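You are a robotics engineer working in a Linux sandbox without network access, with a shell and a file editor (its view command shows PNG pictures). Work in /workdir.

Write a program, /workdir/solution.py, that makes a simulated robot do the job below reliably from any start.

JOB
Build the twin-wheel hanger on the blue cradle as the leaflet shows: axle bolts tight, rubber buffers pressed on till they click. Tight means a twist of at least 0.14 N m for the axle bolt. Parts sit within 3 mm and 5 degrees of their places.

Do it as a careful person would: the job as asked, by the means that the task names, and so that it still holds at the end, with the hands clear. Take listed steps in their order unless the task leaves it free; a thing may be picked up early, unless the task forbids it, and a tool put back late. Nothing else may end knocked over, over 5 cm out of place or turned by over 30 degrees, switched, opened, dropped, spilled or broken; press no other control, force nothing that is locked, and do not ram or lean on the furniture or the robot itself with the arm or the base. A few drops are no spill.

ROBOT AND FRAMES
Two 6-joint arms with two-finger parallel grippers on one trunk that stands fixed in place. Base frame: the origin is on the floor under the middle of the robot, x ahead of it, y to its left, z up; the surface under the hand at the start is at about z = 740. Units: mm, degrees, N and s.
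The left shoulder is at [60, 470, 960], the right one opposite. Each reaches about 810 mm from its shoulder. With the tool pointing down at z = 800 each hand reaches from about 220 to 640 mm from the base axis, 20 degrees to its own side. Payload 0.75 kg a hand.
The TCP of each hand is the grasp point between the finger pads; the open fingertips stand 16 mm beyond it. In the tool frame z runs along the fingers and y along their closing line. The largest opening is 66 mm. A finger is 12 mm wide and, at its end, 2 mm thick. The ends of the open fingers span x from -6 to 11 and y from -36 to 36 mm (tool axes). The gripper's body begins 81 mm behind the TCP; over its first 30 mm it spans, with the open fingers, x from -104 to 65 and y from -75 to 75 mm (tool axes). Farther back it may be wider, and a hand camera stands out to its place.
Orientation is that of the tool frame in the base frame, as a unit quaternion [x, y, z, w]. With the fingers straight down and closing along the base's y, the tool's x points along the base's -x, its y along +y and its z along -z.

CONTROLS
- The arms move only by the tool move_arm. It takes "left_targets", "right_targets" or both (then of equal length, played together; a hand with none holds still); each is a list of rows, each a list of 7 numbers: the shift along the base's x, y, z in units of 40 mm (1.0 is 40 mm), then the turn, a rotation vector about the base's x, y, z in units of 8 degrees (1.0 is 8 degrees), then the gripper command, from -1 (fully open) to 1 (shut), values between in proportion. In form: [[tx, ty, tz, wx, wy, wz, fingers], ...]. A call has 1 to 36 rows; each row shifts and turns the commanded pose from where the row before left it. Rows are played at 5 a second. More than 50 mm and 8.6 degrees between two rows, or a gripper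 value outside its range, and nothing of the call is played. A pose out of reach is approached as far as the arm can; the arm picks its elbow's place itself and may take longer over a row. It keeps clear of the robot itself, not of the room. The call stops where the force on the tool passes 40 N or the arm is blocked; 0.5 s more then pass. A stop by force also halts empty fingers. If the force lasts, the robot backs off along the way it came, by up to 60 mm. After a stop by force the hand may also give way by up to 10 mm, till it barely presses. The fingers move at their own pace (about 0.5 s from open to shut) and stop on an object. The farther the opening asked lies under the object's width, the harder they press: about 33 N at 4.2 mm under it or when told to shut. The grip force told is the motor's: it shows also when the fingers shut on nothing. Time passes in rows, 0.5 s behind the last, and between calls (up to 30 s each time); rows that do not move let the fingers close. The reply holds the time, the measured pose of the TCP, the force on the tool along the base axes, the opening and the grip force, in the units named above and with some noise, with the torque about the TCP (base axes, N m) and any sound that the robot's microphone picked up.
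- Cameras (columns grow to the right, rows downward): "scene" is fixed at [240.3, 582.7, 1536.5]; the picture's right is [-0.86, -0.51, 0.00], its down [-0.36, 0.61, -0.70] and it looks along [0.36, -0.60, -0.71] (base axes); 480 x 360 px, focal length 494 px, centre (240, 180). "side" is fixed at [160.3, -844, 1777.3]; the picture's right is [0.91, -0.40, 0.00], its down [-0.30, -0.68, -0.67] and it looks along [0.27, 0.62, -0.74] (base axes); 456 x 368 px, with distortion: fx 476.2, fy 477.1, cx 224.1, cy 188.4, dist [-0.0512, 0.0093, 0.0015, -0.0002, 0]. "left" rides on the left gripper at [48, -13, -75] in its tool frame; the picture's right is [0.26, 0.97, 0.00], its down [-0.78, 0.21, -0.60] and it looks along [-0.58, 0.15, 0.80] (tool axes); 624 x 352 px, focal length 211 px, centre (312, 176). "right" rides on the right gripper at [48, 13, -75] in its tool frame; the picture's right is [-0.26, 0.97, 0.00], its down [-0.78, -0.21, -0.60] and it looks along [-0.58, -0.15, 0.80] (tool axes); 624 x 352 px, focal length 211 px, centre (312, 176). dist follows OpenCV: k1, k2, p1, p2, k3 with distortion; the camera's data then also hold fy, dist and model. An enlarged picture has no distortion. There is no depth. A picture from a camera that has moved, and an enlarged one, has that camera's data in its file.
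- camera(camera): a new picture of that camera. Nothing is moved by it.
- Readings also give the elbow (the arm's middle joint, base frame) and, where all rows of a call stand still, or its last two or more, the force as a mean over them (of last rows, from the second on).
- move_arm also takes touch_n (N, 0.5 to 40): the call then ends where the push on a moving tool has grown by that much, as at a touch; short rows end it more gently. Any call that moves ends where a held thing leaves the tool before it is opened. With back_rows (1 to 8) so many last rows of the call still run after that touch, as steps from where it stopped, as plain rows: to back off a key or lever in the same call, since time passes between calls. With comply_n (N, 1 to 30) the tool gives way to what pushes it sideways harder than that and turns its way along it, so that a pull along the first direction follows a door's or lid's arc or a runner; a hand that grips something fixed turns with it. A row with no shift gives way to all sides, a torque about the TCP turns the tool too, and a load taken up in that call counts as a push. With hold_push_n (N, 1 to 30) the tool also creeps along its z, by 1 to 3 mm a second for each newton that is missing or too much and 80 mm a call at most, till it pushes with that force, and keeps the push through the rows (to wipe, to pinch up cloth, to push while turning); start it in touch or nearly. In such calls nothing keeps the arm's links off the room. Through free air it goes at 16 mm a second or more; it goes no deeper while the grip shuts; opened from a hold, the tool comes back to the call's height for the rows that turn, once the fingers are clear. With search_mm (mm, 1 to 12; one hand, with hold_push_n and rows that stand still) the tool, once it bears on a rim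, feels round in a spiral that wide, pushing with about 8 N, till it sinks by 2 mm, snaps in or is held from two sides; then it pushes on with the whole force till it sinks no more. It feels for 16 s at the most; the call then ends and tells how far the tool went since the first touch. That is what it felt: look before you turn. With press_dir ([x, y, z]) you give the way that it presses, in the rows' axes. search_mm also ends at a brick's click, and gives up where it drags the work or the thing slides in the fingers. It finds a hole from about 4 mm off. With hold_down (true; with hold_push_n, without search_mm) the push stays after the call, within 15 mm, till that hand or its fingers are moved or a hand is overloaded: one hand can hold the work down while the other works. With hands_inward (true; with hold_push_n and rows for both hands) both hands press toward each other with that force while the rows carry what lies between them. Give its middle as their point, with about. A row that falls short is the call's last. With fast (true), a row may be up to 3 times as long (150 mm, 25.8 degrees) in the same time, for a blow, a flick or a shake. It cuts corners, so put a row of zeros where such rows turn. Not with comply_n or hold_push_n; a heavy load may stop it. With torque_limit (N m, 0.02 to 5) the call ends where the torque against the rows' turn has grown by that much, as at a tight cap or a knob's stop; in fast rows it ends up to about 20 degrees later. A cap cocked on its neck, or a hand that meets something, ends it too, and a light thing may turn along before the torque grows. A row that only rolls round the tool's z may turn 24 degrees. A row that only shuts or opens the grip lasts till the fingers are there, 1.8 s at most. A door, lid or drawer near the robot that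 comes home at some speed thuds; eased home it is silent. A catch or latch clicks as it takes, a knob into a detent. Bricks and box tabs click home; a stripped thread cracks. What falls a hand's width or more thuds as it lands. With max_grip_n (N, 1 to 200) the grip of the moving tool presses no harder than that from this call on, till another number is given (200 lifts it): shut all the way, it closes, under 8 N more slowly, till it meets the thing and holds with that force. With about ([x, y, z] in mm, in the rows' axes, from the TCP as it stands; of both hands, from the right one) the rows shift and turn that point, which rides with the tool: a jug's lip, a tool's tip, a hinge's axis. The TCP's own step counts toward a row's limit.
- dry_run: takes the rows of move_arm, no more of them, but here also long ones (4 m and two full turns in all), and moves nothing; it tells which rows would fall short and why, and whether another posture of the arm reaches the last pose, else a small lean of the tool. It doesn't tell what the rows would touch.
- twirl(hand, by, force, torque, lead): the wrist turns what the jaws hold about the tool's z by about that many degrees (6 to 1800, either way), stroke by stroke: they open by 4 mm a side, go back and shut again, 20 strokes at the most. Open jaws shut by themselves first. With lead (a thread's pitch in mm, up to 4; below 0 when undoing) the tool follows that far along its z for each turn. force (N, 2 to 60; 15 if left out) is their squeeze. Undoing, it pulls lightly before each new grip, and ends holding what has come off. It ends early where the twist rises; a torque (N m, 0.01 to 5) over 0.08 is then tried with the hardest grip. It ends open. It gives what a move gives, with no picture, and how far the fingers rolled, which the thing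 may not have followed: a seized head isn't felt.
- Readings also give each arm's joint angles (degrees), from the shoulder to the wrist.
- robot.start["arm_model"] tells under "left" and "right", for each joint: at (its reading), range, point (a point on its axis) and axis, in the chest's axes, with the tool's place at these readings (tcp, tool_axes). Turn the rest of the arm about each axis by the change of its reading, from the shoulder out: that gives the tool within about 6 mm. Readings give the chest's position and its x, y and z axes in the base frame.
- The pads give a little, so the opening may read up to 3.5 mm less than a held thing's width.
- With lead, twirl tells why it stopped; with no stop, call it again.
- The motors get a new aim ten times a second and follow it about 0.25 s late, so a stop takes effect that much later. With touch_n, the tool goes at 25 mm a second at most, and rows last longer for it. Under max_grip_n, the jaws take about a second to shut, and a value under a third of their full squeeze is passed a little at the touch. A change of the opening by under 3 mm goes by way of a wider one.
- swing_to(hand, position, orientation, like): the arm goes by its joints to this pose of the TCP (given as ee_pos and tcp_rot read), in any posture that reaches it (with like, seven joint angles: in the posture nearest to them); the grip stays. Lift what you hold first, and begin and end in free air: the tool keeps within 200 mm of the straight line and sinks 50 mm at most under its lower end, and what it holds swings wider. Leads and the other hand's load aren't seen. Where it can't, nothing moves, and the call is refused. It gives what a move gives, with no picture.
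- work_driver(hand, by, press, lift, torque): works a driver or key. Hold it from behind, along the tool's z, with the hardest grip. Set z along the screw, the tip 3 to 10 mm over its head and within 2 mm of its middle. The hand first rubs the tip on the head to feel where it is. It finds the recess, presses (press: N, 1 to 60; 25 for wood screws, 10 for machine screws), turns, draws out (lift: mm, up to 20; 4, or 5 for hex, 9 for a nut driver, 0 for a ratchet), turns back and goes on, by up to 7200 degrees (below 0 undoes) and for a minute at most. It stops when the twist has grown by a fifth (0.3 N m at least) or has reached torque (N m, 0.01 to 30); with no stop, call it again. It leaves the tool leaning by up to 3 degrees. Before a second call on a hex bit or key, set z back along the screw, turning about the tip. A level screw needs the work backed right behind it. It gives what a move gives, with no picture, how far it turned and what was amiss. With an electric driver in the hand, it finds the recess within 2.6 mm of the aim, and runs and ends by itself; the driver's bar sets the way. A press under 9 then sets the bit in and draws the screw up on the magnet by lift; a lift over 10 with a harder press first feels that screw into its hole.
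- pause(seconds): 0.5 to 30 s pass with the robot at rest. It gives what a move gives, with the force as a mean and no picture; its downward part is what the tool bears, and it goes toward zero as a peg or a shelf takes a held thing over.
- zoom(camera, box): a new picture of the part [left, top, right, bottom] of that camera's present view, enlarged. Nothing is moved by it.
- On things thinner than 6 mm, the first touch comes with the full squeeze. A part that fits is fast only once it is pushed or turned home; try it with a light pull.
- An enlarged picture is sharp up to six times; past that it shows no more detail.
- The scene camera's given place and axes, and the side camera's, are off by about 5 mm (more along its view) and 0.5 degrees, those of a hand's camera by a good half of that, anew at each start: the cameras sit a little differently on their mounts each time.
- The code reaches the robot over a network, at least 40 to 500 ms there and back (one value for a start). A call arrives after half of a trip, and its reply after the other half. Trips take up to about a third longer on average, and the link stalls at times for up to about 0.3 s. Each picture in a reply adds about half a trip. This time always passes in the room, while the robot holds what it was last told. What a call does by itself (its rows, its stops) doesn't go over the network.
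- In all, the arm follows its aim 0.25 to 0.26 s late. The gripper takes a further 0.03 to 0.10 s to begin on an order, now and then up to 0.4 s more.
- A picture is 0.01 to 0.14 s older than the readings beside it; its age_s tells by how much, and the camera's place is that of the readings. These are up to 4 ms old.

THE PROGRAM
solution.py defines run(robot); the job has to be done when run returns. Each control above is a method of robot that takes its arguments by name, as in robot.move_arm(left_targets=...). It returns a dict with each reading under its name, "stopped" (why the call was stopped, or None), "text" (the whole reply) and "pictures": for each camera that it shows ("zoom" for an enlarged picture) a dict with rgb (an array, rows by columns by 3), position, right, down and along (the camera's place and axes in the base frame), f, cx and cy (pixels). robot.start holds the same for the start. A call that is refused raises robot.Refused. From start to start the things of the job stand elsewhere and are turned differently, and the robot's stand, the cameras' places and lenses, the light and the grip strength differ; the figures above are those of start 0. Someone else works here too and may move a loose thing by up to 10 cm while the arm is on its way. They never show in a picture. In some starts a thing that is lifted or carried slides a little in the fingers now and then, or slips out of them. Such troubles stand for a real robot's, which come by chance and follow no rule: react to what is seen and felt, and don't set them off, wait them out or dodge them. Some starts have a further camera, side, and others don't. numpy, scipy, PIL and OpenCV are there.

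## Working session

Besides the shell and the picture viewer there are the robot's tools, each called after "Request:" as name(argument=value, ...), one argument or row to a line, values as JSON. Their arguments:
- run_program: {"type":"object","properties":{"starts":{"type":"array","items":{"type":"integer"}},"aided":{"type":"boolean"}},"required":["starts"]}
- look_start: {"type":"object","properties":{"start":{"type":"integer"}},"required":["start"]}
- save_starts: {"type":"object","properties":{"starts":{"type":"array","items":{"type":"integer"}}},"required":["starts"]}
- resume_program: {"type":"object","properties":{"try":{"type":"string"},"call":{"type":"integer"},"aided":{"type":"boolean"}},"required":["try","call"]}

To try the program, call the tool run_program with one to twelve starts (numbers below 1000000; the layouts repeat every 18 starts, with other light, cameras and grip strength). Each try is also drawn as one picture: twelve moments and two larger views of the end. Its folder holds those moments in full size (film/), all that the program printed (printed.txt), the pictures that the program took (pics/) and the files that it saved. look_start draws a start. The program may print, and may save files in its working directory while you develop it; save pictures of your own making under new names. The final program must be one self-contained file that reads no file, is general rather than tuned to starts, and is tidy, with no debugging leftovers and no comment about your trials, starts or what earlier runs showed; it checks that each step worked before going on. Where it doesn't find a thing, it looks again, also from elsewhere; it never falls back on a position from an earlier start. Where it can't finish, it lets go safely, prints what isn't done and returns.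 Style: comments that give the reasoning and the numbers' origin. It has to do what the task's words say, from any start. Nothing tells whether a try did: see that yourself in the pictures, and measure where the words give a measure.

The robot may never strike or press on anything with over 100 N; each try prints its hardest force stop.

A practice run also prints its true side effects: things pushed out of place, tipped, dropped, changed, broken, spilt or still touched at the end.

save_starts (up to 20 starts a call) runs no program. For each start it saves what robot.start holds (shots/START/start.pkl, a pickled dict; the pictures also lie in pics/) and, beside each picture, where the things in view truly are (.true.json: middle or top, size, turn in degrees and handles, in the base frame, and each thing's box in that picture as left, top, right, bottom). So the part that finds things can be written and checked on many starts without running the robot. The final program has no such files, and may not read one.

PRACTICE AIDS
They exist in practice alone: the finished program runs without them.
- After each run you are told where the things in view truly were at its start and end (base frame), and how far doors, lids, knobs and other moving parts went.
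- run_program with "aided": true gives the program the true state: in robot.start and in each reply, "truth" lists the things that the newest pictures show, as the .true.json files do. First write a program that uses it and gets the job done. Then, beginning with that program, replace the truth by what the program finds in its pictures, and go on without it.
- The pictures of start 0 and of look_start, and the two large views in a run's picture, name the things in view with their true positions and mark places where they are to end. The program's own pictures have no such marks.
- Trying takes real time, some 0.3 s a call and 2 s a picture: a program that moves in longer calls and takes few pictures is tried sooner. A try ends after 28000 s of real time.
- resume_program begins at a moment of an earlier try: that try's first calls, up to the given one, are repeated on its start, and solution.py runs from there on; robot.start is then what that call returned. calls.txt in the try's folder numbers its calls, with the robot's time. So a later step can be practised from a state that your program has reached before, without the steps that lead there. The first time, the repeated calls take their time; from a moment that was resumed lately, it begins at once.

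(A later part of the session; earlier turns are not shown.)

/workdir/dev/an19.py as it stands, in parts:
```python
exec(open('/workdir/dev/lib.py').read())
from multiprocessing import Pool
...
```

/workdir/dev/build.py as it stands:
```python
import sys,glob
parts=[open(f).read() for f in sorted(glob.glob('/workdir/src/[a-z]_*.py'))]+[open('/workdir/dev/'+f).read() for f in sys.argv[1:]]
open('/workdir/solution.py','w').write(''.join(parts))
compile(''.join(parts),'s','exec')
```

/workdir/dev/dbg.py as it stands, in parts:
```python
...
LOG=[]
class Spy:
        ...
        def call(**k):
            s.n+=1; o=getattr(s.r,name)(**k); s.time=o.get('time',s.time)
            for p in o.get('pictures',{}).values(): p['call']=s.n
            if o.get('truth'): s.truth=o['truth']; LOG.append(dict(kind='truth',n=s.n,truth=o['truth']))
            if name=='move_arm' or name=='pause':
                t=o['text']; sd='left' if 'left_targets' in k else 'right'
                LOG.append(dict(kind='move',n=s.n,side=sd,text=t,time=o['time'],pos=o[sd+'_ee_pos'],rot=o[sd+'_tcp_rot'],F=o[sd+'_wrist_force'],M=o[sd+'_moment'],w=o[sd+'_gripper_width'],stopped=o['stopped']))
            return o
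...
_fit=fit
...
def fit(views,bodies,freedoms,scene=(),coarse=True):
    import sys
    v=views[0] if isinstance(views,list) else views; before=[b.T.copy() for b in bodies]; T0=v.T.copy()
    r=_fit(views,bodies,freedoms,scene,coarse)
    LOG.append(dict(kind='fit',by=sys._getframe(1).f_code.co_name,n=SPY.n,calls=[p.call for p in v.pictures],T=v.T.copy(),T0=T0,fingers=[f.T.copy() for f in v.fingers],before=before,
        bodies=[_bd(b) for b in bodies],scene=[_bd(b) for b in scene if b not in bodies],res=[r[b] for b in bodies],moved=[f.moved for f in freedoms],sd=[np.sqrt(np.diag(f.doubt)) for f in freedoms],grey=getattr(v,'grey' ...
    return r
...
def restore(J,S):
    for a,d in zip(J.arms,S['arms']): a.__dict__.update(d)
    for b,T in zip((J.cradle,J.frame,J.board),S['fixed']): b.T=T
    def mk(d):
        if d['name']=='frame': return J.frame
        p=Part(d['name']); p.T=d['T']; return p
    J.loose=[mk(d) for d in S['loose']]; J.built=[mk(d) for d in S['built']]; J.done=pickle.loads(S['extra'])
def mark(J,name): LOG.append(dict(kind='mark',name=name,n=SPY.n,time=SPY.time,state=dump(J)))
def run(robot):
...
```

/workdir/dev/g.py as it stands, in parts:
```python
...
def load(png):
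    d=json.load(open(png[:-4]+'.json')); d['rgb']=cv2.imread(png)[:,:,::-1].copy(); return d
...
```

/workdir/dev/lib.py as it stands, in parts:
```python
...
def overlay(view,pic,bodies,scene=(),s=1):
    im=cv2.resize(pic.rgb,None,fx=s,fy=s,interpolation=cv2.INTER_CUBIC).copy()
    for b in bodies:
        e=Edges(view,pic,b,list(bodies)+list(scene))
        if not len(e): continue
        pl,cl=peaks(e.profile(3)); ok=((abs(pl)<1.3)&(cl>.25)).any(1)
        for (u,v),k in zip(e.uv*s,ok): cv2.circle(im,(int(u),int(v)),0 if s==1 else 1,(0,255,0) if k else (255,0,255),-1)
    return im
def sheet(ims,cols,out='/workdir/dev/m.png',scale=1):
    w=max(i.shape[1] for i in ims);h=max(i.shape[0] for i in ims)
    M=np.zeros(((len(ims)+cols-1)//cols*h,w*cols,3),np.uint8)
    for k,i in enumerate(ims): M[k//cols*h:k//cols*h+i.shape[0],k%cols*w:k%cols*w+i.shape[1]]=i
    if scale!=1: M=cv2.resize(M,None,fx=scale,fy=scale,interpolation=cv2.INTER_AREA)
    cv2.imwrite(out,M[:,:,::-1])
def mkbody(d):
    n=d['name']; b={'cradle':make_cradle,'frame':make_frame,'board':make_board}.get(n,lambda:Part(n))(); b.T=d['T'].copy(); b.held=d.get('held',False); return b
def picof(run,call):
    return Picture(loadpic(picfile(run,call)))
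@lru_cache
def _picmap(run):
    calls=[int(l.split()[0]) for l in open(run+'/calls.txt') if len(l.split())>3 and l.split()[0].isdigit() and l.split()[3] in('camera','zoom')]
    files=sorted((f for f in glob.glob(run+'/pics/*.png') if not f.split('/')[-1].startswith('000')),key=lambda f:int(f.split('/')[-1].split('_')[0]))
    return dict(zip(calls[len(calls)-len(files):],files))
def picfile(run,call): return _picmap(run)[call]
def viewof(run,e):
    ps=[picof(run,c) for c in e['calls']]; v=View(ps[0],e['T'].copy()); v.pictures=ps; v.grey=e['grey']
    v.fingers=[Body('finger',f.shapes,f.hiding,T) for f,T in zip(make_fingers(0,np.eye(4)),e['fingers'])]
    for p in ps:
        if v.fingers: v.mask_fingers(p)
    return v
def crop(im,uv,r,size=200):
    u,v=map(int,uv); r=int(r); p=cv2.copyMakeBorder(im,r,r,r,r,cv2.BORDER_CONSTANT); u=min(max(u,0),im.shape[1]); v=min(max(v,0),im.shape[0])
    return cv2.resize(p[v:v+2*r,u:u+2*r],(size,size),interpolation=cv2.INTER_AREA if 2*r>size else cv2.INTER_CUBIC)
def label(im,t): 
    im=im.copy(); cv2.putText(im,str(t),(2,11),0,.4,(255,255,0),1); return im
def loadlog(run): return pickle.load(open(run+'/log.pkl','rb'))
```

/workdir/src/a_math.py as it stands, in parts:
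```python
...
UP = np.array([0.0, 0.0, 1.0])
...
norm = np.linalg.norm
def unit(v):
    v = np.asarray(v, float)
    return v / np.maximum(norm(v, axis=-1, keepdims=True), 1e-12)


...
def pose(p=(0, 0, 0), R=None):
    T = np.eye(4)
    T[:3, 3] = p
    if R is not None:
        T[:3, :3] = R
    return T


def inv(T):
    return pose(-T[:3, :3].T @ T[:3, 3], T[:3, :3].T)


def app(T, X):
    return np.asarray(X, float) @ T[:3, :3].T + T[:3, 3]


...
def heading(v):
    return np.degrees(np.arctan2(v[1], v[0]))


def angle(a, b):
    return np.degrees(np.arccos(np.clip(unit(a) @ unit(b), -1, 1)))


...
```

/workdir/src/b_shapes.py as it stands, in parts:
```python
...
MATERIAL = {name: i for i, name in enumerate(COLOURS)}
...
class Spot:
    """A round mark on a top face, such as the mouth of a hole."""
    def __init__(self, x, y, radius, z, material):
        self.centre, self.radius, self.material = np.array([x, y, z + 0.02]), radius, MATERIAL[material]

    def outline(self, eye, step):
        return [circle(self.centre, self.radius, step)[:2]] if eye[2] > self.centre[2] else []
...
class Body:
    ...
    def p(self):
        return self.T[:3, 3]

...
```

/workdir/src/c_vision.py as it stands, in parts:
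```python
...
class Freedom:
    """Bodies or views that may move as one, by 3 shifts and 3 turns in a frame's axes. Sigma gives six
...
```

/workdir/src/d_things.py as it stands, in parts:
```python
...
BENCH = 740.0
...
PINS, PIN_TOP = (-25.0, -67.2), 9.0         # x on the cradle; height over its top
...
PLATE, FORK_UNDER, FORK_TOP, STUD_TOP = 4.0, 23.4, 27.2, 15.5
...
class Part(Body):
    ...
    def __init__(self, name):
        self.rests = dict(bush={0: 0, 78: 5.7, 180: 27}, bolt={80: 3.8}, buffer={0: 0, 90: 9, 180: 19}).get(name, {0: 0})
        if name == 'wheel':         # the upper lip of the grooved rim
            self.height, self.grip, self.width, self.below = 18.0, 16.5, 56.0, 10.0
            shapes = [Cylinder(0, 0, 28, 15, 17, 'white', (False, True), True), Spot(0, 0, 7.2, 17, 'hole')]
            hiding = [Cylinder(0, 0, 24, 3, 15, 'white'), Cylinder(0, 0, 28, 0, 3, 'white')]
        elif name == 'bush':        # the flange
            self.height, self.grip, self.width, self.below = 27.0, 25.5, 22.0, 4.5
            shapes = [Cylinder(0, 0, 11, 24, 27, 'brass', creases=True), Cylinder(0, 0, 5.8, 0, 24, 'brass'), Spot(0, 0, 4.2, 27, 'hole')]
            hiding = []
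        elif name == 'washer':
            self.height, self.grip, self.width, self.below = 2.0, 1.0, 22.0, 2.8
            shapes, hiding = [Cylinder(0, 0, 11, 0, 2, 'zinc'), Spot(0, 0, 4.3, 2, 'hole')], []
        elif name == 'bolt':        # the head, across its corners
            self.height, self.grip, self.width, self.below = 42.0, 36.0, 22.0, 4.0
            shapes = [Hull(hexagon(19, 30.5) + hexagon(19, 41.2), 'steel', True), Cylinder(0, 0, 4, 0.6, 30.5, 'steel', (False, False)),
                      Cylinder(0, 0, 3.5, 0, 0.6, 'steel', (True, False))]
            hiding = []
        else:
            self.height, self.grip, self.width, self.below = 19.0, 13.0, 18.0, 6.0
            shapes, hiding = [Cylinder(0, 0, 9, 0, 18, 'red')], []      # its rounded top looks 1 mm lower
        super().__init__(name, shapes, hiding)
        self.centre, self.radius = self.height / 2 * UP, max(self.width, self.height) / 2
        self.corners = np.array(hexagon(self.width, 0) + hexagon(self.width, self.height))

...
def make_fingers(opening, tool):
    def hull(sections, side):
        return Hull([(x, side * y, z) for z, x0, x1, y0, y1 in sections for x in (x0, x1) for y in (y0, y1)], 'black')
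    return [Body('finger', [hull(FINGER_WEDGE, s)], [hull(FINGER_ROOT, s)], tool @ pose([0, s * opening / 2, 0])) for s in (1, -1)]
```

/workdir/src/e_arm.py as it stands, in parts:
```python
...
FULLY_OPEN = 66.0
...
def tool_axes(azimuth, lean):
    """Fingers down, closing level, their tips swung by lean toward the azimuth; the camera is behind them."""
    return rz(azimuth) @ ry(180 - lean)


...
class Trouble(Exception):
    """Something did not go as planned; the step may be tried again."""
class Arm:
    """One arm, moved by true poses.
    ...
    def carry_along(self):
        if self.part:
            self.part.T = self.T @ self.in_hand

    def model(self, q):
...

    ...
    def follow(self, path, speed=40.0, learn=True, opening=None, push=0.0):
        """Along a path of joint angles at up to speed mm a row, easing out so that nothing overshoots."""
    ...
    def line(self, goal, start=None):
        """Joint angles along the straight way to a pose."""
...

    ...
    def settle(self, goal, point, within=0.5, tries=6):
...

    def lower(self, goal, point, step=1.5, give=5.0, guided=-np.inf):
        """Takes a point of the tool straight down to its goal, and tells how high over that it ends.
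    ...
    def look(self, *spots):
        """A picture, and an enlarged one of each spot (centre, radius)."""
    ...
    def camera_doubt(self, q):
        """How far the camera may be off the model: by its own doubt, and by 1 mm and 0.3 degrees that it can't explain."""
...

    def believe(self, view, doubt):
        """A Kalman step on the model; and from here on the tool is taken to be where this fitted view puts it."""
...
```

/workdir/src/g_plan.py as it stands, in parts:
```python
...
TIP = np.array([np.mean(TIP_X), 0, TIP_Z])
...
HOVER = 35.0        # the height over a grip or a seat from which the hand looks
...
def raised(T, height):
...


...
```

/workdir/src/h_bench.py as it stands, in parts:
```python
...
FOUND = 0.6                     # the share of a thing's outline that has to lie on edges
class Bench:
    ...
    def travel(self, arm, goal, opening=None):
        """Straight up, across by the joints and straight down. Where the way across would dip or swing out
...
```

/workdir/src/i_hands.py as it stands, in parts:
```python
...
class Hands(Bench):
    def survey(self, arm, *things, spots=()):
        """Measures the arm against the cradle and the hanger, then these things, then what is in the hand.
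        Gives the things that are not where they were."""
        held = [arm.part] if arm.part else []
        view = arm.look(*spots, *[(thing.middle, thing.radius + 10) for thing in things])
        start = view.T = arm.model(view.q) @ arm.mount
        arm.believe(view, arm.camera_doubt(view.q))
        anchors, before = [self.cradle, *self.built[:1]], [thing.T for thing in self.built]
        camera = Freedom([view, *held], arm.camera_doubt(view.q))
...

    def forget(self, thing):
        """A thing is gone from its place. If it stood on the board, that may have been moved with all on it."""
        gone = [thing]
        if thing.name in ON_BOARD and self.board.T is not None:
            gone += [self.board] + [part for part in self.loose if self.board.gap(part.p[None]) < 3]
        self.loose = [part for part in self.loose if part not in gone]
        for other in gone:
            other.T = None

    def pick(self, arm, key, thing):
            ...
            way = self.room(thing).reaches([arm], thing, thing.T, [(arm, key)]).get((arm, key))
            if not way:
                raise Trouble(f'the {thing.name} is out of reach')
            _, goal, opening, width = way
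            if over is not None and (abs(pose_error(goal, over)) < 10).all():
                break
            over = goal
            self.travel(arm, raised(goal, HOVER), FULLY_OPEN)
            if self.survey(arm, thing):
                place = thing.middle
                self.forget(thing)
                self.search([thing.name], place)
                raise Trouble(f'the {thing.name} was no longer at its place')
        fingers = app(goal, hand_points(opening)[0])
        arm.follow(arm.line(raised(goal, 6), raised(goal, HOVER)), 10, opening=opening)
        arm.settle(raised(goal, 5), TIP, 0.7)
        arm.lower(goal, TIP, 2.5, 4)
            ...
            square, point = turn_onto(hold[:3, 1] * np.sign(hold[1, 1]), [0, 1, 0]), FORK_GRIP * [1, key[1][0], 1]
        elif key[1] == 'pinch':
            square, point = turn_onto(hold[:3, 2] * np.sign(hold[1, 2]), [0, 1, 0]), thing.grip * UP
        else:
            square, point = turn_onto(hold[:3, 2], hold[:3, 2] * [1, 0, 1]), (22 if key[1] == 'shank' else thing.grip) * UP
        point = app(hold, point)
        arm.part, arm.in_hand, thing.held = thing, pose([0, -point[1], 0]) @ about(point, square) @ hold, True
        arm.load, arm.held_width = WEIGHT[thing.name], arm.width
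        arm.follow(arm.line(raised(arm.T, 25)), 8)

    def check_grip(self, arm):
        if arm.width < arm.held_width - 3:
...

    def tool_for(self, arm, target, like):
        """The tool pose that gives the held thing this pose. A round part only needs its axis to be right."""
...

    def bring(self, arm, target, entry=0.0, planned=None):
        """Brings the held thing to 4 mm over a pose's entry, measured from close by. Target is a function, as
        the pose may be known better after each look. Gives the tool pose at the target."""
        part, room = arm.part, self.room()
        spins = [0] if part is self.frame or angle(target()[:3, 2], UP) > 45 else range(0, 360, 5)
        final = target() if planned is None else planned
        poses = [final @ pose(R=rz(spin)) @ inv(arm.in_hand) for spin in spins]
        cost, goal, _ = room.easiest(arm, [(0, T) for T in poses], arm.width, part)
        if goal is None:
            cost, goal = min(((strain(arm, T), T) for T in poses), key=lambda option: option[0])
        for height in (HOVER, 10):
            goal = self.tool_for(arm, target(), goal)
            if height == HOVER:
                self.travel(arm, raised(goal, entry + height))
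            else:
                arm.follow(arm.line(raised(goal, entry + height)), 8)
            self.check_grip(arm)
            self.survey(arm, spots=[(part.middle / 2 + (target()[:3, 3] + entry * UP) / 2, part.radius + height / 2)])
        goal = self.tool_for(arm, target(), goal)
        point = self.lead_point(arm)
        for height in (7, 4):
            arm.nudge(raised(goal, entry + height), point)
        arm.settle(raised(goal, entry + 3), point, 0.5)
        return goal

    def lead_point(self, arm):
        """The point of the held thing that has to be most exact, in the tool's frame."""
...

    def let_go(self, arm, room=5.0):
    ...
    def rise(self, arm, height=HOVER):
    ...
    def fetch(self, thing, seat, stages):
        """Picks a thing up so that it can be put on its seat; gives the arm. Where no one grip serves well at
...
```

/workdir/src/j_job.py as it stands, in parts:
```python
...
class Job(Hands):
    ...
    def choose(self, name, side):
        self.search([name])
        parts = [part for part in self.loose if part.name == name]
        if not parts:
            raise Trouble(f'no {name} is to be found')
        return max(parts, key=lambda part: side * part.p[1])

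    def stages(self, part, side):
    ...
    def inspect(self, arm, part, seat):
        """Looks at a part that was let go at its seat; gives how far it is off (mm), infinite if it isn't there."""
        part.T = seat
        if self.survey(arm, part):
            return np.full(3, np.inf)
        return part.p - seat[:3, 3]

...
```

```bash
cd /workdir; cat dev/calib.py; cat > dev/show.py <<'E'
exec(open('/workdir/dev/lib.py').read())
# usage: show.py run:call[:w] ...   overlay of the last fit that used this picture call
ims=[]; cols=2; scale=1
for a in sys.argv[1:]:
    if a.startswith('c='): cols=int(a[2:]); continue
    if a.startswith('s='): scale=float(a[2:]); continue
    run,c,*o=a.split(':'); run=glob.glob(f'/workdir/runs/{run}')[0]; c=int(c); L=loadlog(run)
    es=[e for e in L if e['kind']=='fit' and c in e['calls']]
    if not es or 'raw' in o: ims.append(label(picof(run,c).rgb,c)); continue
    e=es[-1]; v=viewof(run,e); p=v.pictures[e['calls'].index(c)]
    B=[mkbody(d) for d in e['bodies']+e['scene']]
    ims.append(label(overlay(v,p,B),c))
sheet(ims,cols,scale=scale)
E
cat > dev/fits.py <<'E'
exec(open('/workdir/dev/lib.py').read())
run=glob.glob(f'/workdir/runs/{sys.argv[1]}')[0]; a=int(sys.argv[2]) if len(sys.argv)>2 else 0; b=int(sys.argv[3]) if len(sys.argv)>3 else 1e9
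np.set_printoptions(precision=1)
f=lambda v:' '.join(f'{x:.1f}' for x in v)
for e in loadlog(run):
    if e['kind']=='fit' and a<=e['n']<=b and not e['by'].startswith(('identify','find_m')):
        print(e['calls'],e['by'][:7],' '.join(f"{d['name']} {r[0]:.2f}/{r[1]}" for d,r in zip(e['bodies'],e['res'])),'|',' | '.join(f(m) for m in e['moved']))
    if e['kind']=='mark' and a<=e['n']<=b: print('MARK',e['name'],e['n'])
E
python3 dev/fits.py 013_start3; python3 dev/fits.py 013_start9
```

```text
from lib import *
from scipy.spatial import cKDTree
def calibrate(G,mk,B,views,freedoms,keys,iters=(5,3,2,2),psig=1.5,scene=()):
    """G params; mk(G)->list of shape lists for bodies B; freedoms list"""
    G0=dict(G)
    for gate in iters:
        for b,s in zip(B,mk(G)): b.shapes=s
        E=[Edges(v,p,b,list(getattr(v,'bodies',B))+list(scene)) for v in views for p in v.pictures for b in getattr(v,'bodies',B)]; E=[e for e in E if len(e)]
        pert=[mk({**G,k:G[k]+.2}) for k in keys]
        base=mk(G)
        def same(a,b): return all(np.array_equal(v,b.__dict__[k]) for k,v in a.__dict__.items() if k!='edges')
        Js=[]
        for e in E:
            bi=B.index(e.body); Jp=np.zeros((len(e),len(keys)))
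            C=e.view.camera(e.picture); eye=app(inv(e.body.T),C[:3,3]); M=inv(C)@e.body.T
            for si in np.unique(e.index):
                m=e.index==si
                def dense(sh):
                    o=sh.outline(eye,.15); return np.vstack([a for a,_ in o]),np.vstack([a for _,a in o])
                X0,D0=dense(base[bi][si]); i0=cKDTree(X0).query(e.local[m])[1]
                for k in range(len(keys)):
                    if same(base[bi][si],pert[k][bi][si]): continue
                    X,D=dense(pert[k][bi][si]); i=cKDTree(np.c_[X,3*D]).query(np.c_[e.local[m],3*D0[i0]])[1]
                    Jp[m,k]=((e.picture.project(app(M,X[i]))-e.uv[m])*e.normal[m]).sum(1)/.2
            Js.append(np.hstack([Jp*psig]+[e.jacobian(f)*f.sigma for f in freedoms]))
        J=np.vstack(Js); place,clear=peaks(np.vstack([e.profile(8) for e in E]))
        moved=np.r_[[(G[k]-G0[k])/psig for k in keys],np.concatenate([f.moved/f.sigma for f in freedoms])]
        step=np.zeros(J.shape[1]);rows=np.arange(len(J))
        for _ in range(8):
            miss=place-(J@step)[:,None]; wt=clear*np.maximum(1-(miss/gate)**2,0)**2; pick=wt.argmax(1); w=wt[rows,pick]
            H=J.T@(J*w[:,None])+np.eye(J.shape[1]); step=np.linalg.solve(H,J.T@(w*place[rows,pick])-moved)
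        for i,k in enumerate(keys): G[k]+=step[i]*psig
        n=len(keys)
        for i,f in enumerate(freedoms): f.move(step[n+6*i:n+6*i+6]*f.sigma)
        sd=np.sqrt(np.diag(np.linalg.inv(H)))[:n]*psig
        print('rms',np.sqrt((w*miss[rows,pick]**2).sum()/w.sum()).round(3),(abs(miss[rows,pick])<1.3).mean().round(2))
    for b,s in zip(B,mk(G)): b.shapes=s
    print(' '.join(f'{k}={G[k]:.2f}({s:.2f})' for k,s in zip(keys,sd)))
[11] orient cradle 0.99/189 | -13.6 -6.5 -0.9 1.8 -3.4 -1.1
[25, 26] orient cradle 1.00/258 | -14.0 -6.0 -1.5 0.8 2.1 -3.0
MARK begun 37
[40, 41] survey cradle 0.00/0 | 0.0 0.0 0.0 0.0 0.0 0.0
[40, 41] survey frame 0.86/584 | 0.3 1.6 0.1 0.9 0.5 1.2 | -0.3 -0.5 -0.1 -0.1 -0.2 -0.2
[51, 52] survey cradle 1.00/167 | -2.8 -1.4 -1.0 -0.7 0.4 -0.5
[51, 52] measure frame 0.83/656 | -0.1 0.5 -0.0 0.7 0.0 0.3
[54, 55] survey cradle 1.00/148 | -0.7 -0.6 -0.3 0.0 0.3 -0.1
[54, 55] measure frame 0.85/657 | 0.1 -0.2 0.0 -0.1 0.1 -0.1
[78, 79] survey cradle 0.95/289 | 0.1 -0.3 1.5 -0.0 0.1 -0.0
[78, 79] survey frame 0.87/431 | 0.5 -0.6 -1.4 0.4 0.6 -1.3 | -0.0 0.0 0.0 -0.0 -0.0 0.0
MARK frame 79
[4, 5] orient cradle 1.00/187 | 0.1 16.7 -0.8 -1.6 0.9 0.9
[15, 16] orient cradle 1.00/268 | 1.2 3.6 -4.2 -1.5 -0.7 5.2
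MARK begun 27
[30, 31] survey cradle 1.00/103 | 0.4 -2.6 1.0 -0.0 0.0 -0.4
[30, 31] survey frame 0.85/606 | 0.2 -0.0 0.9 0.7 0.5 0.2 | -0.2 0.1 -0.3 -0.1 -0.0 0.0
[44, 45] survey cradle 0.98/186 | -0.2 -1.4 -1.4 -0.2 0.1 0.2
[44, 45] measure frame 0.75/701 | 0.2 0.2 0.3 2.4 0.4 0.3
[47, 48] survey cradle 0.94/194 | 0.1 0.2 -0.4 -0.5 -0.3 -0.0
[47, 48] measure frame 0.76/700 | 0.0 0.1 0.0 0.1 -0.0 0.1
[72, 73] survey cradle 0.89/308 | 0.3 0.5 0.6 -0.6 -0.1 0.0
[72, 73] survey frame 0.81/447 | -1.7 1.8 -1.3 -0.5 -0.3 0.7 | 0.0 -0.0 0.0 -0.0 0.0 -0.0
MARK frame 73
```

```bash
cd /workdir; python3 dev/show.py 013_start9:44 013_start9:45 013_start9:72 013_start9:73
```

```text
(no output)
```

View /workdir/dev/m.png

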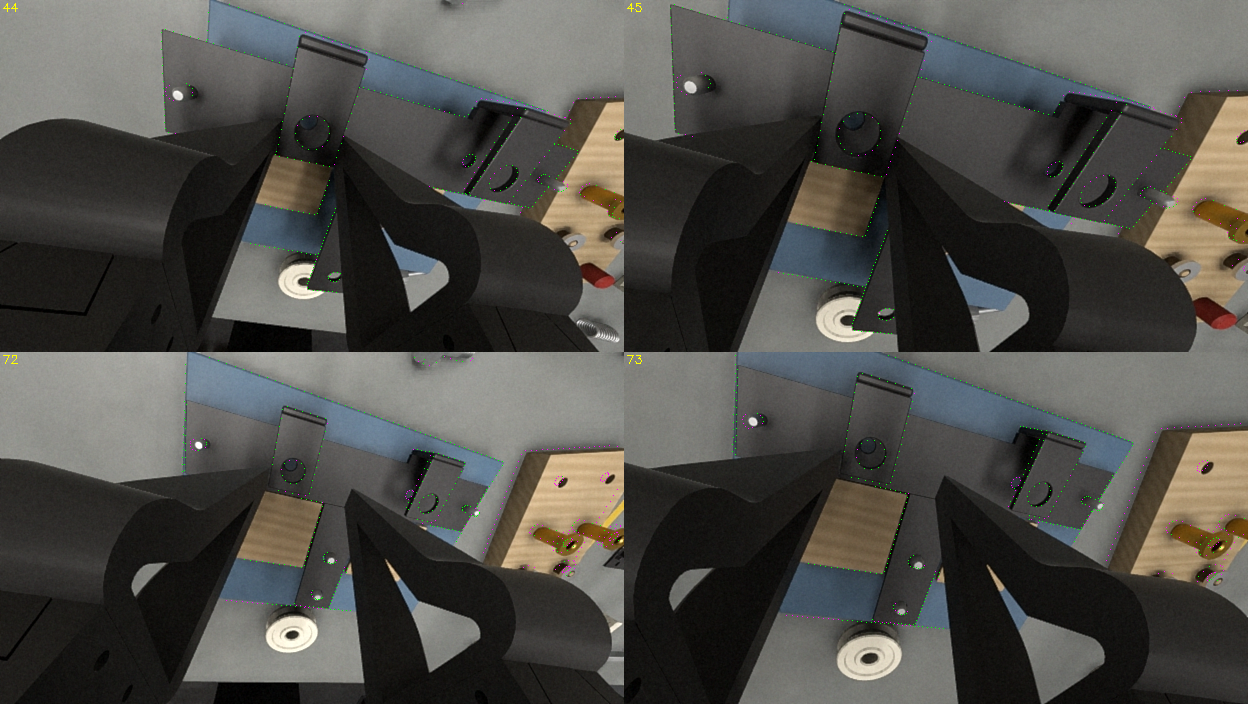

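```bash
cd /workdir; python3 - <<'E'
s=open('src/i_hands.py').read()
s=s.replace("""        arm.follow(arm.line(raised(arm.T, 25)), 8)

""","\n")
s=s.replace("""        for height in (HOVER, 10):
            goal = self.tool_for""","""        self.rise(arm, 25)
        for height in (HOVER, 10):
            goal = self.tool_for""")
open('src/i_hands.py','w').write(s)
s=open('src/j_job.py').read()
s=s.replace("return max(parts, key=lambda part: side * part.p[1])","return min(parts, key=lambda part: norm(part.p - self.seat(name, side)[:3, 3]))")
s+='''
    def accept(self, part):
        self.loose.remove(part)
        self.built.append(part)

    def place_wheel(self, side):
        wheel, seat = self.choose('wheel', side), lambda: self.seat('wheel', side)
        in_fork = norm(wheel.p - seat()[:3, 3]) < 45
        arm = self.fetch(wheel, seat(), [] if in_fork else self.stages(wheel, side))
        if not in_fork:
            goal = self.bring(arm, lambda: seat() @ pose([-48, 0, 0]), planned=seat())
            arm.lower(raised(goal, -3), self.lead_point(arm), 1.5, 3)
        level = lambda: pose([*(seat()[:2, 3] - wheel.p[:2]), 0]) @ arm.T
        arm.follow(arm.line(level()), 6, learn=False, push=1.5)
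        self.survey(arm, spots=[(wheel.middle, 40)])
        arm.settle(level(), self.lead_point(arm), 0.4)
        print('wheel held', wheel.p - seat()[:3, 3])
        self.let_go(arm)
        self.rise(arm)
        off = self.inspect(arm, wheel, seat())
        print('wheel', off)
        if norm(off[:2]) > 1.3:
            raise Trouble('the wheel is not under the hole of its fork')
        self.accept(wheel)

    def place_bush(self, side):
        bush, over = self.choose('bush', side), lambda: raised(self.seat('bush', side), 3.5)
        arm = self.fetch(bush, over(), self.stages(bush, side))
        entry = FORK_TOP - PLATE - 3.5
        goal = self.bring(arm, over, entry)
        left = arm.lower(goal, self.lead_point(arm), 1.5, 6, entry - 8)
        print('bush left', left)
        self.let_go(arm)
        self.rise(arm)
        off = self.inspect(arm, bush, self.seat('bush', side))
        print('bush', off)
        if norm(off) > 2.2:
            raise Trouble('the bush is not down in its hole')
        self.accept(bush)

    def below(self, name, side):
        return next(part for part in self.built if part.name == name and (part.p - self.frame.p)[1] * side > 0)

    def place_washer(self, side):
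        washer, bush = self.choose('washer', side), self.below('bush', side)
        seat = lambda: pose([*app(bush.T, 27 * UP)[:2], self.seat('washer', side)[2, 3]])
        arm = self.fetch(washer, seat(), self.stages(washer, side))
        goal = self.bring(arm, seat)
        left = arm.lower(goal, self.lead_point(arm), 1.0, 2.5)
        print('washer left', left, washer.p - seat()[:3, 3])
        self.let_go(arm, 3)
        self.rise(arm)
        off = self.inspect(arm, washer, seat())
        print('washer', off)
        if norm(off) > 2.2:
            raise Trouble('the washer does not lie on its bush')
        self.accept(washer)
'''
open('src/j_job.py','w').write(s)
s=open('dev/dbg.py').read()
s=s.replace("def mark(J,name)","""def resumed(robot,run,name):
    m=[e for e in pickle.load(open(f'/workdir/runs/{run}/log.pkl','rb')) if e['kind']=='mark' and e['name']==name][-1]
    init=Arm.__init__; Arm.__init__=lambda s,r,side: s.__dict__.update(robot=r,part=None)
    J=Job(robot); Arm.__init__=init; restore(J,m['state']); robot.n=m['n']
    return J
def steps(J,names):
    for name in names.split():
        for side in (1,-1):
            getattr(J,'place_'+name)(side); mark(J,f'{name}{side}')
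def mark(J,name)""")
open('dev/dbg.py','w').write(s)
E
cat > dev/x.py <<'E'
def dev(robot):
    J=resumed(robot,'013_start0','frame'); steps(J,'wheel bush washer')
E
python3 dev/build.py dbg.py x.py
```

```text
(no output)
```

Request:
resume_program(
  try="013_start0",
  call=69,
)

```text
start 0: the program ran to its end; ended at 376 s after 198 calls; force stops 0; side effects: none; picture: runs/014_start0/film.png
truly, at the start (base frame, mm): hanger frame middle [592.0, 225.0, 767.0], turned -76.0 degrees; nylon wheel middle [421.0, 29.0, 749.0], turned 155.0 degrees; brass bush middle [598.0, -167.0, 773.0], turned -84.0 degrees; axle washer middle [548.0, -172.0, 770.0], turned -84.0 degrees; nylon wheel middle [410.0, -346.0, 749.0], turned 171.0 degrees; brass bush middle [603.0, -219.0, 773.0], turned -84.0 degrees; axle washer middle [553.0, -224.0, 770.0], turned -84.0 degrees; axle bolt middle [581.0, -300.0, 747.0], turned -135.0 degrees; rubber buffer middle [498.0, -177.0, 769.0], turned -84.0 degrees; axle bolt middle [407.0, -231.0, 747.0], turned -14.0 degrees; rubber buffer middle [503.0, -229.0, 769.0], turned -84.0 degrees; coil spring middle [395.0, -430.0, 751.0], turned -95.0 degrees; nylon guide middle [485.0, -395.0, 753.0], turned -84.0 degrees; nylon guide middle [475.0, -455.0, 753.0], turned -98.0 degrees; axle board middle [575.0, -195.0, 756.0], turned -84.0 degrees; latch plate middle [595.0, -435.0, 749.0], turned -87.0 degrees
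truly, at the end (base frame, mm): hanger frame middle [537.0, -1.0, 770.0], turned -90.0 degrees; nylon wheel middle [585.0, 49.0, 769.0], turned 105.0 degrees; brass bush middle [585.0, 49.0, 773.0], turned -176.0 degrees; axle washer middle [548.0, -172.0, 770.0], turned -84.0 degrees; nylon wheel middle [586.0, -52.0, 769.0], turned 15.0 degrees; brass bush middle [584.0, -48.0, 791.0], turned -146.0 degrees; axle washer middle [553.0, -224.0, 770.0], turned -85.0 degrees; axle bolt middle [581.0, -300.0, 747.0], turned -135.0 degrees; rubber buffer middle [498.0, -177.0, 769.0], turned -84.0 degrees; axle bolt middle [407.0, -231.0, 747.0], turned -14.0 degrees; rubber buffer middle [503.0, -228.0, 769.0], turned -84.0 degrees; axle board middle [576.0, -195.0, 756.0], turned -85.0 degrees; leaflet middle [834.0, -53.0, 873.0], turned -92.0 degrees; anti-jump disc middle [410.0, 450.0, 749.0], turned -90.0 degrees; frame rest middle [580.0, 235.0, 746.0], turned -173.0 degrees; wax pot middle [510.0, 435.0, 763.0], turned -90.0 degrees
plan wheel left (-30, 'top') 2.3 False
wheel held [0.8 0.4 0.8]
wheel [1.  0.3 0.3]
plan wheel right (-30, 'top') 2.2 False
wheel held [ 1.1 -0.8  0.7]
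wheel [ 0.6 -0.7  0.3]
plan bush right (-30, 'top') 8.6 True
plan bush left (-30, 'top') 2.2 False
bush left 8.513284738722746
bush [-0.4  0.5  1.4]
plan bush right (-30, 'top') 2.1 False
bush left 20.33884401320131
bush [inf inf inf]
Traceback (most recent call last):
  File "solution.py", line 1642, in run
    try: dev(SPY)
         ~~~^^^^^
  File "solution.py", line 1647, in dev
    J=resumed(robot,'013_start0','frame'); steps(J,'wheel bush washer')
                                           ~~~~~^^^^^^^^^^^^^^^^^^^^^^^
  File "solution.py", line 1637, in steps
    getattr(J,'place_'+name)(side); mark(J,f'{name}{side}')
    ~~~~~~~~~~~~~~~~~~~~~~~~^^^^^^
  File "solution.py", line 1564, in place_bush
    raise Trouble('the bush is not down in its hole')
<run_path>.Trouble: the bush is not down in its hole

calls 267 sim 375 real 402
```

```bash
cd /workdir; python3 dev/fits.py 014_start0 150 | cut -c1-170; grep -c . runs/014_start0/calls.txt; ls runs/014_start0/pics | wc -l
```

```text
[152, 153] survey cradle 0.99/96 frame 0.81/47 | -0.9 1.0 -1.6 -0.2 0.3 0.3 | 0.0 0.1 0.0 -0.0 0.0 0.1
[152, 153] survey bush 0.81/145 | 1.1 0.5 0.6 0.0 0.0 0.0 | 0.5 -0.1 -1.3 0.1 0.2 0.0
[168, 169] survey cradle 0.98/178 frame 0.88/83 | 1.7 2.3 0.0 0.1 -0.3 -0.1 | 0.3 0.6 -0.0 0.0 0.0 -0.1
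[168, 169] measure bush 0.74/126 | 0.5 0.3 1.0 0.2 -0.8 0.1
[171, 172] survey cradle 1.00/130 frame 0.66/29 | 1.2 1.5 -0.4 0.2 0.1 0.1 | 0.1 0.0 0.0 0.0 -0.0 0.0
[171, 172] measure bush 0.75/164 | -0.3 -0.1 0.3 1.5 -0.7 0.9
[189, 190] survey cradle 1.00/193 frame 0.86/91 | -0.7 -0.6 -0.2 -0.2 0.1 0.0 | -0.1 0.1 -0.0 -0.0 0.0 -0.2
[189, 190] survey bush 0.85/144 | 1.0 -1.6 1.0 0.1 0.1 0.0 | -0.5 0.3 -0.7 -0.1 -0.1 0.0
[193, 194] survey cradle 0.98/253 frame 0.89/215 | -0.8 0.2 -0.7 -0.1 -0.4 0.1 | -0.1 0.0 -0.0 0.0 0.0 0.2
[193, 194] survey bush 0.96/144 | -0.3 0.1 0.2 0.0 -0.0 -0.0 | -0.0 0.0 -0.1 -0.0 -0.0 0.0
[201, 202] survey cradle 0.95/188 frame 0.79/285 | 0.0 -0.4 0.2 -0.1 0.0 0.0 | -0.2 -0.0 -0.0 -0.0 0.0 -0.0
[201, 202] measure bush 0.87/114 | 0.2 -0.3 1.2 -0.5 4.7 -0.3
[204, 205] survey cradle 1.00/122 frame 0.88/212 | -0.0 -0.6 -0.1 0.0 0.0 0.1 | -0.0 0.0 -0.0 -0.0 0.0 -0.0
[204, 205] measure bush 0.85/157 | -0.4 0.1 0.8 0.0 -3.3 0.0
[231, 232] survey cradle 0.86/167 frame 0.91/340 | -0.2 -0.2 0.4 -0.1 -0.1 0.0 | -0.1 0.1 -0.0 -0.0 0.0 0.0
[231, 232] survey bush 0.95/142 | -0.3 0.5 1.4 -0.1 0.2 0.0 | -0.1 0.1 -0.6 -0.0 -0.0 0.0
MARK bush1 232
[236, 237] survey cradle 0.95/59 frame 0.74/19 | -0.9 -0.3 -0.1 -0.1 0.2 0.2 | 0.1 -0.1 -0.0 0.0 0.0 -0.0
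[236, 237] survey bush 0.80/143 | 0.3 0.5 0.7 0.1 0.1 0.0 | 0.2 0.3 -2.1 0.2 0.2 0.1
[246, 247] survey cradle 0.96/227 frame 0.76/232 | -0.2 -0.5 0.2 0.2 -0.2 0.1 | -0.0 -0.3 0.0 -0.0 -0.0 0.0
[246, 247] measure bush 0.87/116 | 0.2 0.2 1.2 0.3 0.9 0.2
[249, 250] survey cradle 0.91/125 frame 0.89/226 | -0.2 -0.2 -0.4 0.2 -0.1 0.0 | 0.0 -0.1 0.0 0.0 -0.0 0.1
[249, 250] measure bush 0.80/157 | -0.5 -0.0 1.0 -0.1 3.6 -0.1
[266, 267] survey cradle 0.85/177 frame 0.81/359 | 0.6 0.1 0.1 0.1 -0.1 0.3 | 0.4 -0.2 0.0 0.0 0.0 0.3
[266, 267] survey bush 0.43/141 | -2.6 9.0 0.1 -0.1 -0.0 -0.0 | 0.0 -0.2 -0.1 -0.0 -0.0 -0.0
267
90
```

```bash
cd /workdir; python3 - <<'E'
s=open('dev/lib.py').read()
s=s.replace("dict(zip(calls[len(calls)-len(files):],files))","dict(zip(calls[::-1],files[::-1]))")
open('dev/lib.py','w').write(s)
E
ls runs/014_start0/pics | grep png | head -5; python3 dev/show.py 014_start0:194 014_start0:205 014_start0:247 014_start0:250 014_start0:232 014_start0:267
```

```text
082_zoom.png
085_left.png
086_zoom.png
103_left.png
104_zoom.png
```

View /workdir/dev/m.png

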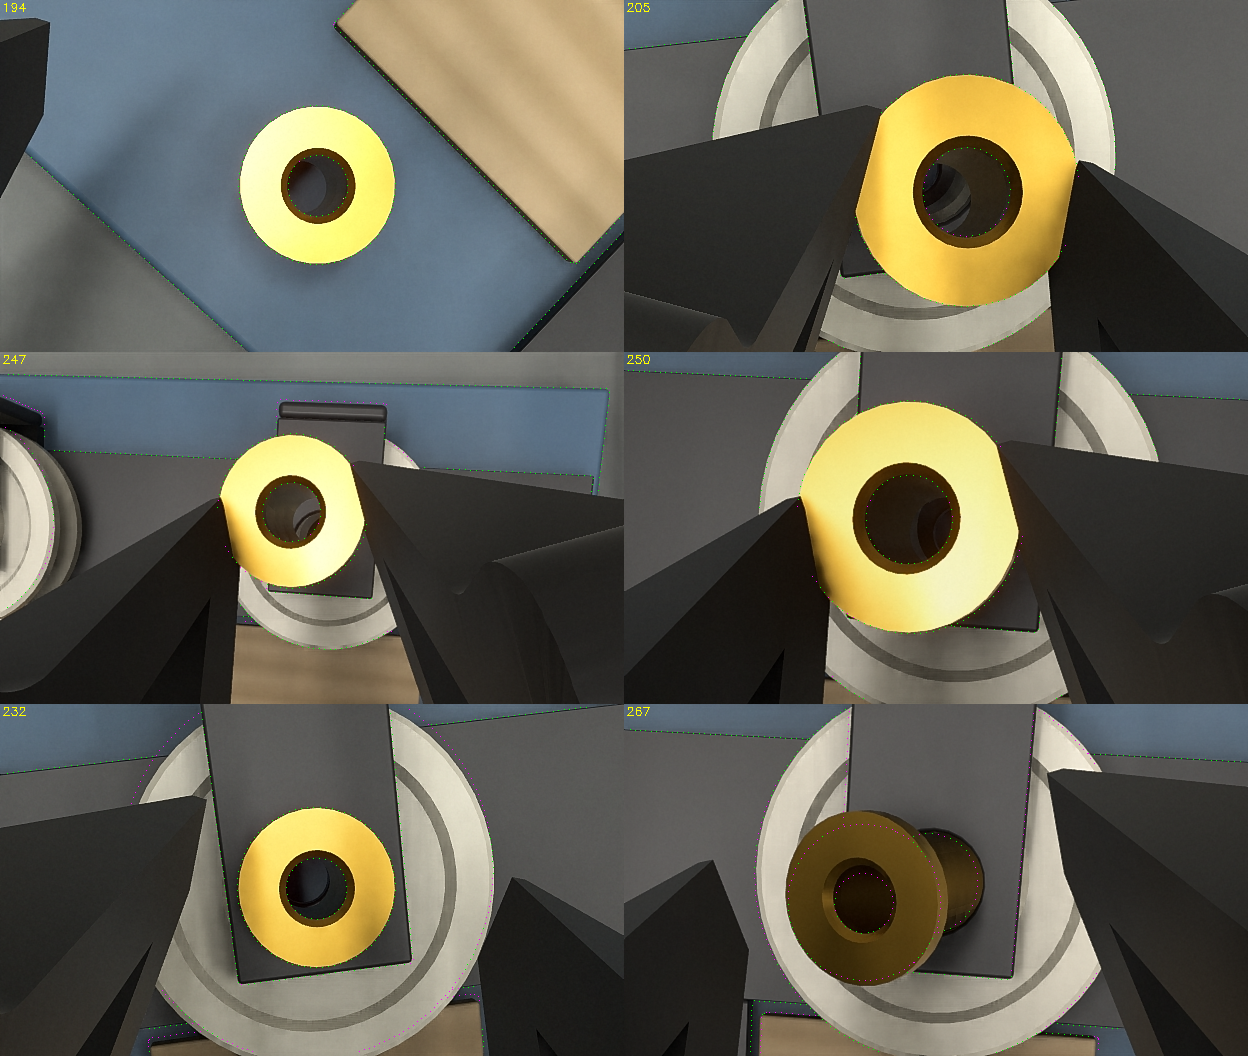

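```bash
cd /workdir; python3 - <<'E'
exec(open('/workdir/dev/lib.py').read())
r='/workdir/runs/014_start0'
ims=[crop(picof(r,194).rgb,(350,150),50,400),crop(picof(r,267).rgb,(280,170),85,400),crop(picof(r,153).rgb,(312,176),130,400)]
sheet(ims,3)
E
```

```text
(no output)
```

View /workdir/dev/m.png

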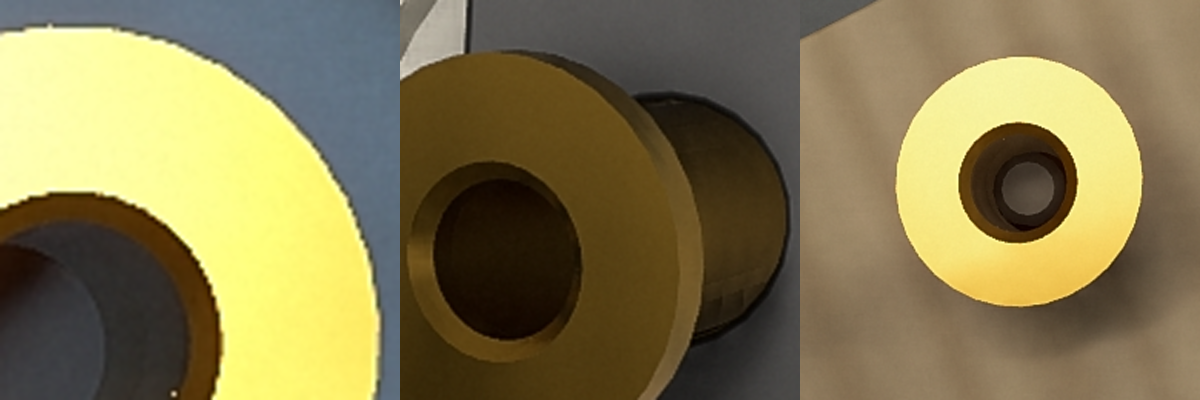

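```bash
cd /workdir; python3 - <<'E'
s=open('src/b_shapes.py').read()
s=s.replace("""np.array([x, y, z + 0.02]), radius, MATERIAL[material]
""","""np.array([x, y, z + 0.02]), radius, MATERIAL[material]
        self.creases = True
""")
open('src/b_shapes.py','w').write(s)
s=open('src/d_things.py').read()
s=s.replace("Spot(0, 0, 4.2, 27, 'hole')]","Spot(0, 0, 5.3, 27, 'brass')]")
open('src/d_things.py','w').write(s)
s=open('src/i_hands.py').read()
i=s.index("    def survey"); j=s.index("    def forget")
s=s[:i]+'''    def sight(self, arm, spots, hiding=()):
        """A view, with the arm measured against the cradle and the hanger as far as they are in it."""
        view = arm.look(*spots)
        start = view.T = arm.model(view.q) @ arm.mount
        arm.believe(view, arm.camera_doubt(view.q))
        before = [thing.T for thing in self.built]
        camera = Freedom([view, arm.part] if arm.part else view, arm.camera_doubt(view.q))
        play = [Freedom(self.built, [0.3, 0.3, 0, 0, 0, 0.6], self.cradle.T @ pose([np.mean(PINS), 0, 0]))] if self.built else []
        found = fit(view, [self.cradle, *self.built[:1]], [camera, *play], [*self.known, *hiding]).values()
        count = sum(n for _, n in found)
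        if count < 60 or sum(share * n for share, n in found) < FOUND * count:
            view.T, camera.doubt = start, arm.camera_doubt(view.q)
            for thing, T in zip(self.built, before):
                thing.T = T
        view.doubt = camera.doubt + np.diag([0.3] * 3 + [0.1] * 3) ** 2
        arm.believe(view, view.doubt)
        return view

    def locate(self, arm, thing):
        """Measures a thing from close by; tells if it is still about where it was."""
        view = self.sight(arm, [(thing.middle, thing.radius + 10)])
        start, was = view.T, thing.T
        sigma = [4, 4, 2.5, 2.5, 2.5, 2.5] if thing is self.frame else [2.5, 2.5, 0.5, 0.5, 0.5, 5 * (angle(thing.T[:3, 2], UP) > 45)]
        share, count = fit(view, [thing], [Freedom(thing, sigma, pose(thing.middle)), Freedom(view, view.doubt)], self.known)[thing]
        found = share > (0.45 if thing.name == 'bolt' else 0.55) and count > 25
        if not found:
            view.T, thing.T = start, was
        arm.believe(view, view.doubt)
        return found

    def post_watcher(self, arm, place):
        """Takes the other hand to where it sees a place from the side, well clear of this one."""
        other = self.arms[1 - self.arms.index(arm)]
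        way = unit((place - other.shoulder) * [1, 1, 0])
        self.travel(other, pose((place - 235 * way) * [1, 1, 0] + (BENCH + 125) * UP, tool_axes(heading(way), 20)), FULLY_OPEN)
        return other

    def measure_hold(self, arm, spot, watcher=None):
        """Measures the arm and how the thing sits in its fingers. It turns most easily about their closing line."""
        part, fingers = arm.part, make_fingers(arm.width, arm.T)
        views = [self.sight(watcher, [spot], fingers)] if watcher else []
        views.append(self.sight(arm, [spot]))
        freedom = Freedom(part, [1.5, 0.6, 1.5, 1.5, 3, 1.5], arm.T @ pose(TIP - [0, 0, 4]))
        share, count = fit(views, [part], [freedom], self.known + make_fingers(arm.width, arm.T))[part]
        if share < 0.4 or count < 15:
            arm.carry_along()
            raise Trouble(f'the {part.name} is not to be seen in the hand')
        arm.in_hand = inv(arm.T) @ part.T

'''+s[j:]
s=s.replace("if self.survey(arm, thing):","if not self.locate(arm, thing):")
s=s.replace("def bring(self, arm, target, entry=0.0, planned=None):","def bring(self, arm, target, entry=0.0, planned=None, watched=False):")
s=s.replace("""        for height in (HOVER, 10):
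            goal = self.tool_for(arm, target(), goal)
            if height == HOVER:
                self.travel(arm, raised(goal, entry + height))
            else:
                arm.follow(arm.line(raised(goal, entry + height)), 8)
            self.check_grip(arm)
            self.survey(arm, spots=[(part.middle / 2 + (target()[:3, 3] + entry * UP) / 2, part.radius + height / 2)])
""","""        self.travel(arm, raised(self.tool_for(arm, target(), goal), entry + HOVER))
        self.check_grip(arm)
        self.measure_hold(arm, (part.middle - HOVER / 2 * UP, part.radius + HOVER / 2))
        goal = self.tool_for(arm, target(), goal)
        arm.follow(arm.line(raised(goal, entry + 10)), 8)
        watcher = self.post_watcher(arm, part.p) if watched else None
        self.measure_hold(arm, (part.middle - 8 * UP, part.radius + 12), watcher)
""")
open('src/i_hands.py','w').write(s)
s=open('src/j_job.py').read()
s=s.replace("if self.survey(arm, part):","if not self.locate(arm, part):")
s=s.replace("self.survey(arm, spots=[(wheel.middle, 40)])","self.measure_hold(arm, (wheel.middle, 40))")
s=s.replace("self.bring(arm, over, entry)","self.bring(arm, over, entry, watched=True)").replace("self.bring(arm, seat)\n","self.bring(arm, seat, watched=True)\n")
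open('src/j_job.py','w').write(s)
s=open('dev/dbg.py').read()
s=s.replace("""    v=views[0] if isinstance(views,list) else views; before=[b.T.copy() for b in bodies]; T0=v.T.copy()
    r=_fit(views,bodies,freedoms,scene,coarse)
    LOG.append(""","""    V=views if isinstance(views,list) else [views]; before=[b.T.copy() for b in bodies]; T0=V[-1].T.copy()
    r=_fit(views,bodies,freedoms,scene,coarse)
    for v in V: LOG.append(""")
open('dev/dbg.py','w').write(s)
s=open('dev/lib.py').read()
s=s.replace("n=d['name']; b=","n=d['name']\n    if n=='finger':\n        mkbody.k=1-getattr(mkbody,'k',1); b=make_fingers(0,np.eye(4))[mkbody.k]; b.T=d['T'].copy(); return b\n    b=")
open('dev/lib.py','w').write(s)
E
cat > dev/x.py <<'E'
def dev(robot):
    J=resumed(robot,'014_start0','wheel-1'); steps(J,'bush washer')
E
python3 dev/build.py dbg.py x.py; python3 dev/fits.py 014_start0 | grep MARK
```

```text
MARK wheel1 109
MARK wheel-1 149
MARK bush1 232
```

Request:
resume_program(
  try="014_start0",
  call=149,
)

```text
start 0: the program ran to its end; ended at 216 s after 15 calls; force stops 0; side effects: tw bush0 is still touched; picture: runs/015_start0/film.png
truly, at the start (base frame, mm): hanger frame middle [592.0, 225.0, 767.0], turned -76.0 degrees; nylon wheel middle [421.0, 29.0, 749.0], turned 155.0 degrees; brass bush middle [598.0, -167.0, 773.0], turned -84.0 degrees; axle washer middle [548.0, -172.0, 770.0], turned -84.0 degrees; nylon wheel middle [410.0, -346.0, 749.0], turned 171.0 degrees; brass bush middle [603.0, -219.0, 773.0], turned -84.0 degrees; axle washer middle [553.0, -224.0, 770.0], turned -84.0 degrees; axle bolt middle [581.0, -300.0, 747.0], turned -135.0 degrees; rubber buffer middle [498.0, -177.0, 769.0], turned -84.0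 degrees; axle bolt middle [407.0, -231.0, 747.0], turned -14.0 degrees; rubber buffer middle [503.0, -229.0, 769.0], turned -84.0 degrees; coil spring middle [395.0, -430.0, 751.0], turned -95.0 degrees; nylon guide middle [485.0, -395.0, 753.0], turned -84.0 degrees; nylon guide middle [475.0, -455.0, 753.0], turned -98.0 degrees; axle board middle [575.0, -195.0, 756.0], turned -84.0 degrees; latch plate middle [595.0, -435.0, 749.0], turned -87.0 degrees
truly, at the end (base frame, mm): hanger frame middle [537.0, -1.0, 770.0], turned -90.0 degrees; nylon wheel middle [587.0, 49.0, 769.0], turned 105.0 degrees; brass bush middle [605.0, -169.0, 774.0], turned -81.0 degrees; axle washer middle [553.0, -172.0, 770.0], turned -85.0 degrees; nylon wheel middle [586.0, -52.0, 769.0], turned 15.0 degrees; brass bush middle [607.0, -220.0, 773.0], turned -85.0 degrees; axle washer middle [557.0, -224.0, 770.0], turned -85.0 degrees; axle bolt middle [581.0, -300.0, 747.0], turned -135.0 degrees; rubber buffer middle [503.0, -177.0, 769.0], turned -85.0 degrees; axle bolt middle [407.0, -231.0, 747.0], turned -14.0 degrees; rubber buffer middle [507.0, -228.0, 769.0], turned -85.0 degrees; axle board middle [580.0, -196.0, 756.0], turned -85.0 degrees; nylon guide middle [485.0, -395.0, 753.0], turned -84.0 degrees; leaflet middle [834.0, -53.0, 873.0], turned -92.0 degrees; latch plate middle [595.0, -435.0, 749.0], turned -87.0 degrees; anti-jump disc middle [410.0, 450.0, 749.0], turned -90.0 degrees
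plan bush right (-30, 'top') 8.6 True
Traceback (most recent call last):
  File "solution.py", line 1650, in run
    try: dev(SPY)
         ~~~^^^^^
  File "solution.py", line 1655, in dev
    J=resumed(robot,'014_start0','wheel-1'); steps(J,'bush washer')
                                             ~~~~~^^^^^^^^^^^^^^^^^
  File "solution.py", line 1645, in steps
    getattr(J,'place_'+name)(side); mark(J,f'{name}{side}')
    ~~~~~~~~~~~~~~~~~~~~~~~~^^^^^^
  File "solution.py", line 1562, in place_bush
    arm = self.fetch(bush, over(), self.stages(bush, side))
  File "solution.py", line 1480, in fetch
    self.pick(arm, key, thing)
    ~~~~~~~~~^^^^^^^^^^^^^^^^^
  File "solution.py", line 1394, in pick
    raise Trouble(f'the grip on the {thing.name} failed')
<run_path>.Trouble: the grip on the bush failed

calls 164 sim 216 real 39
```

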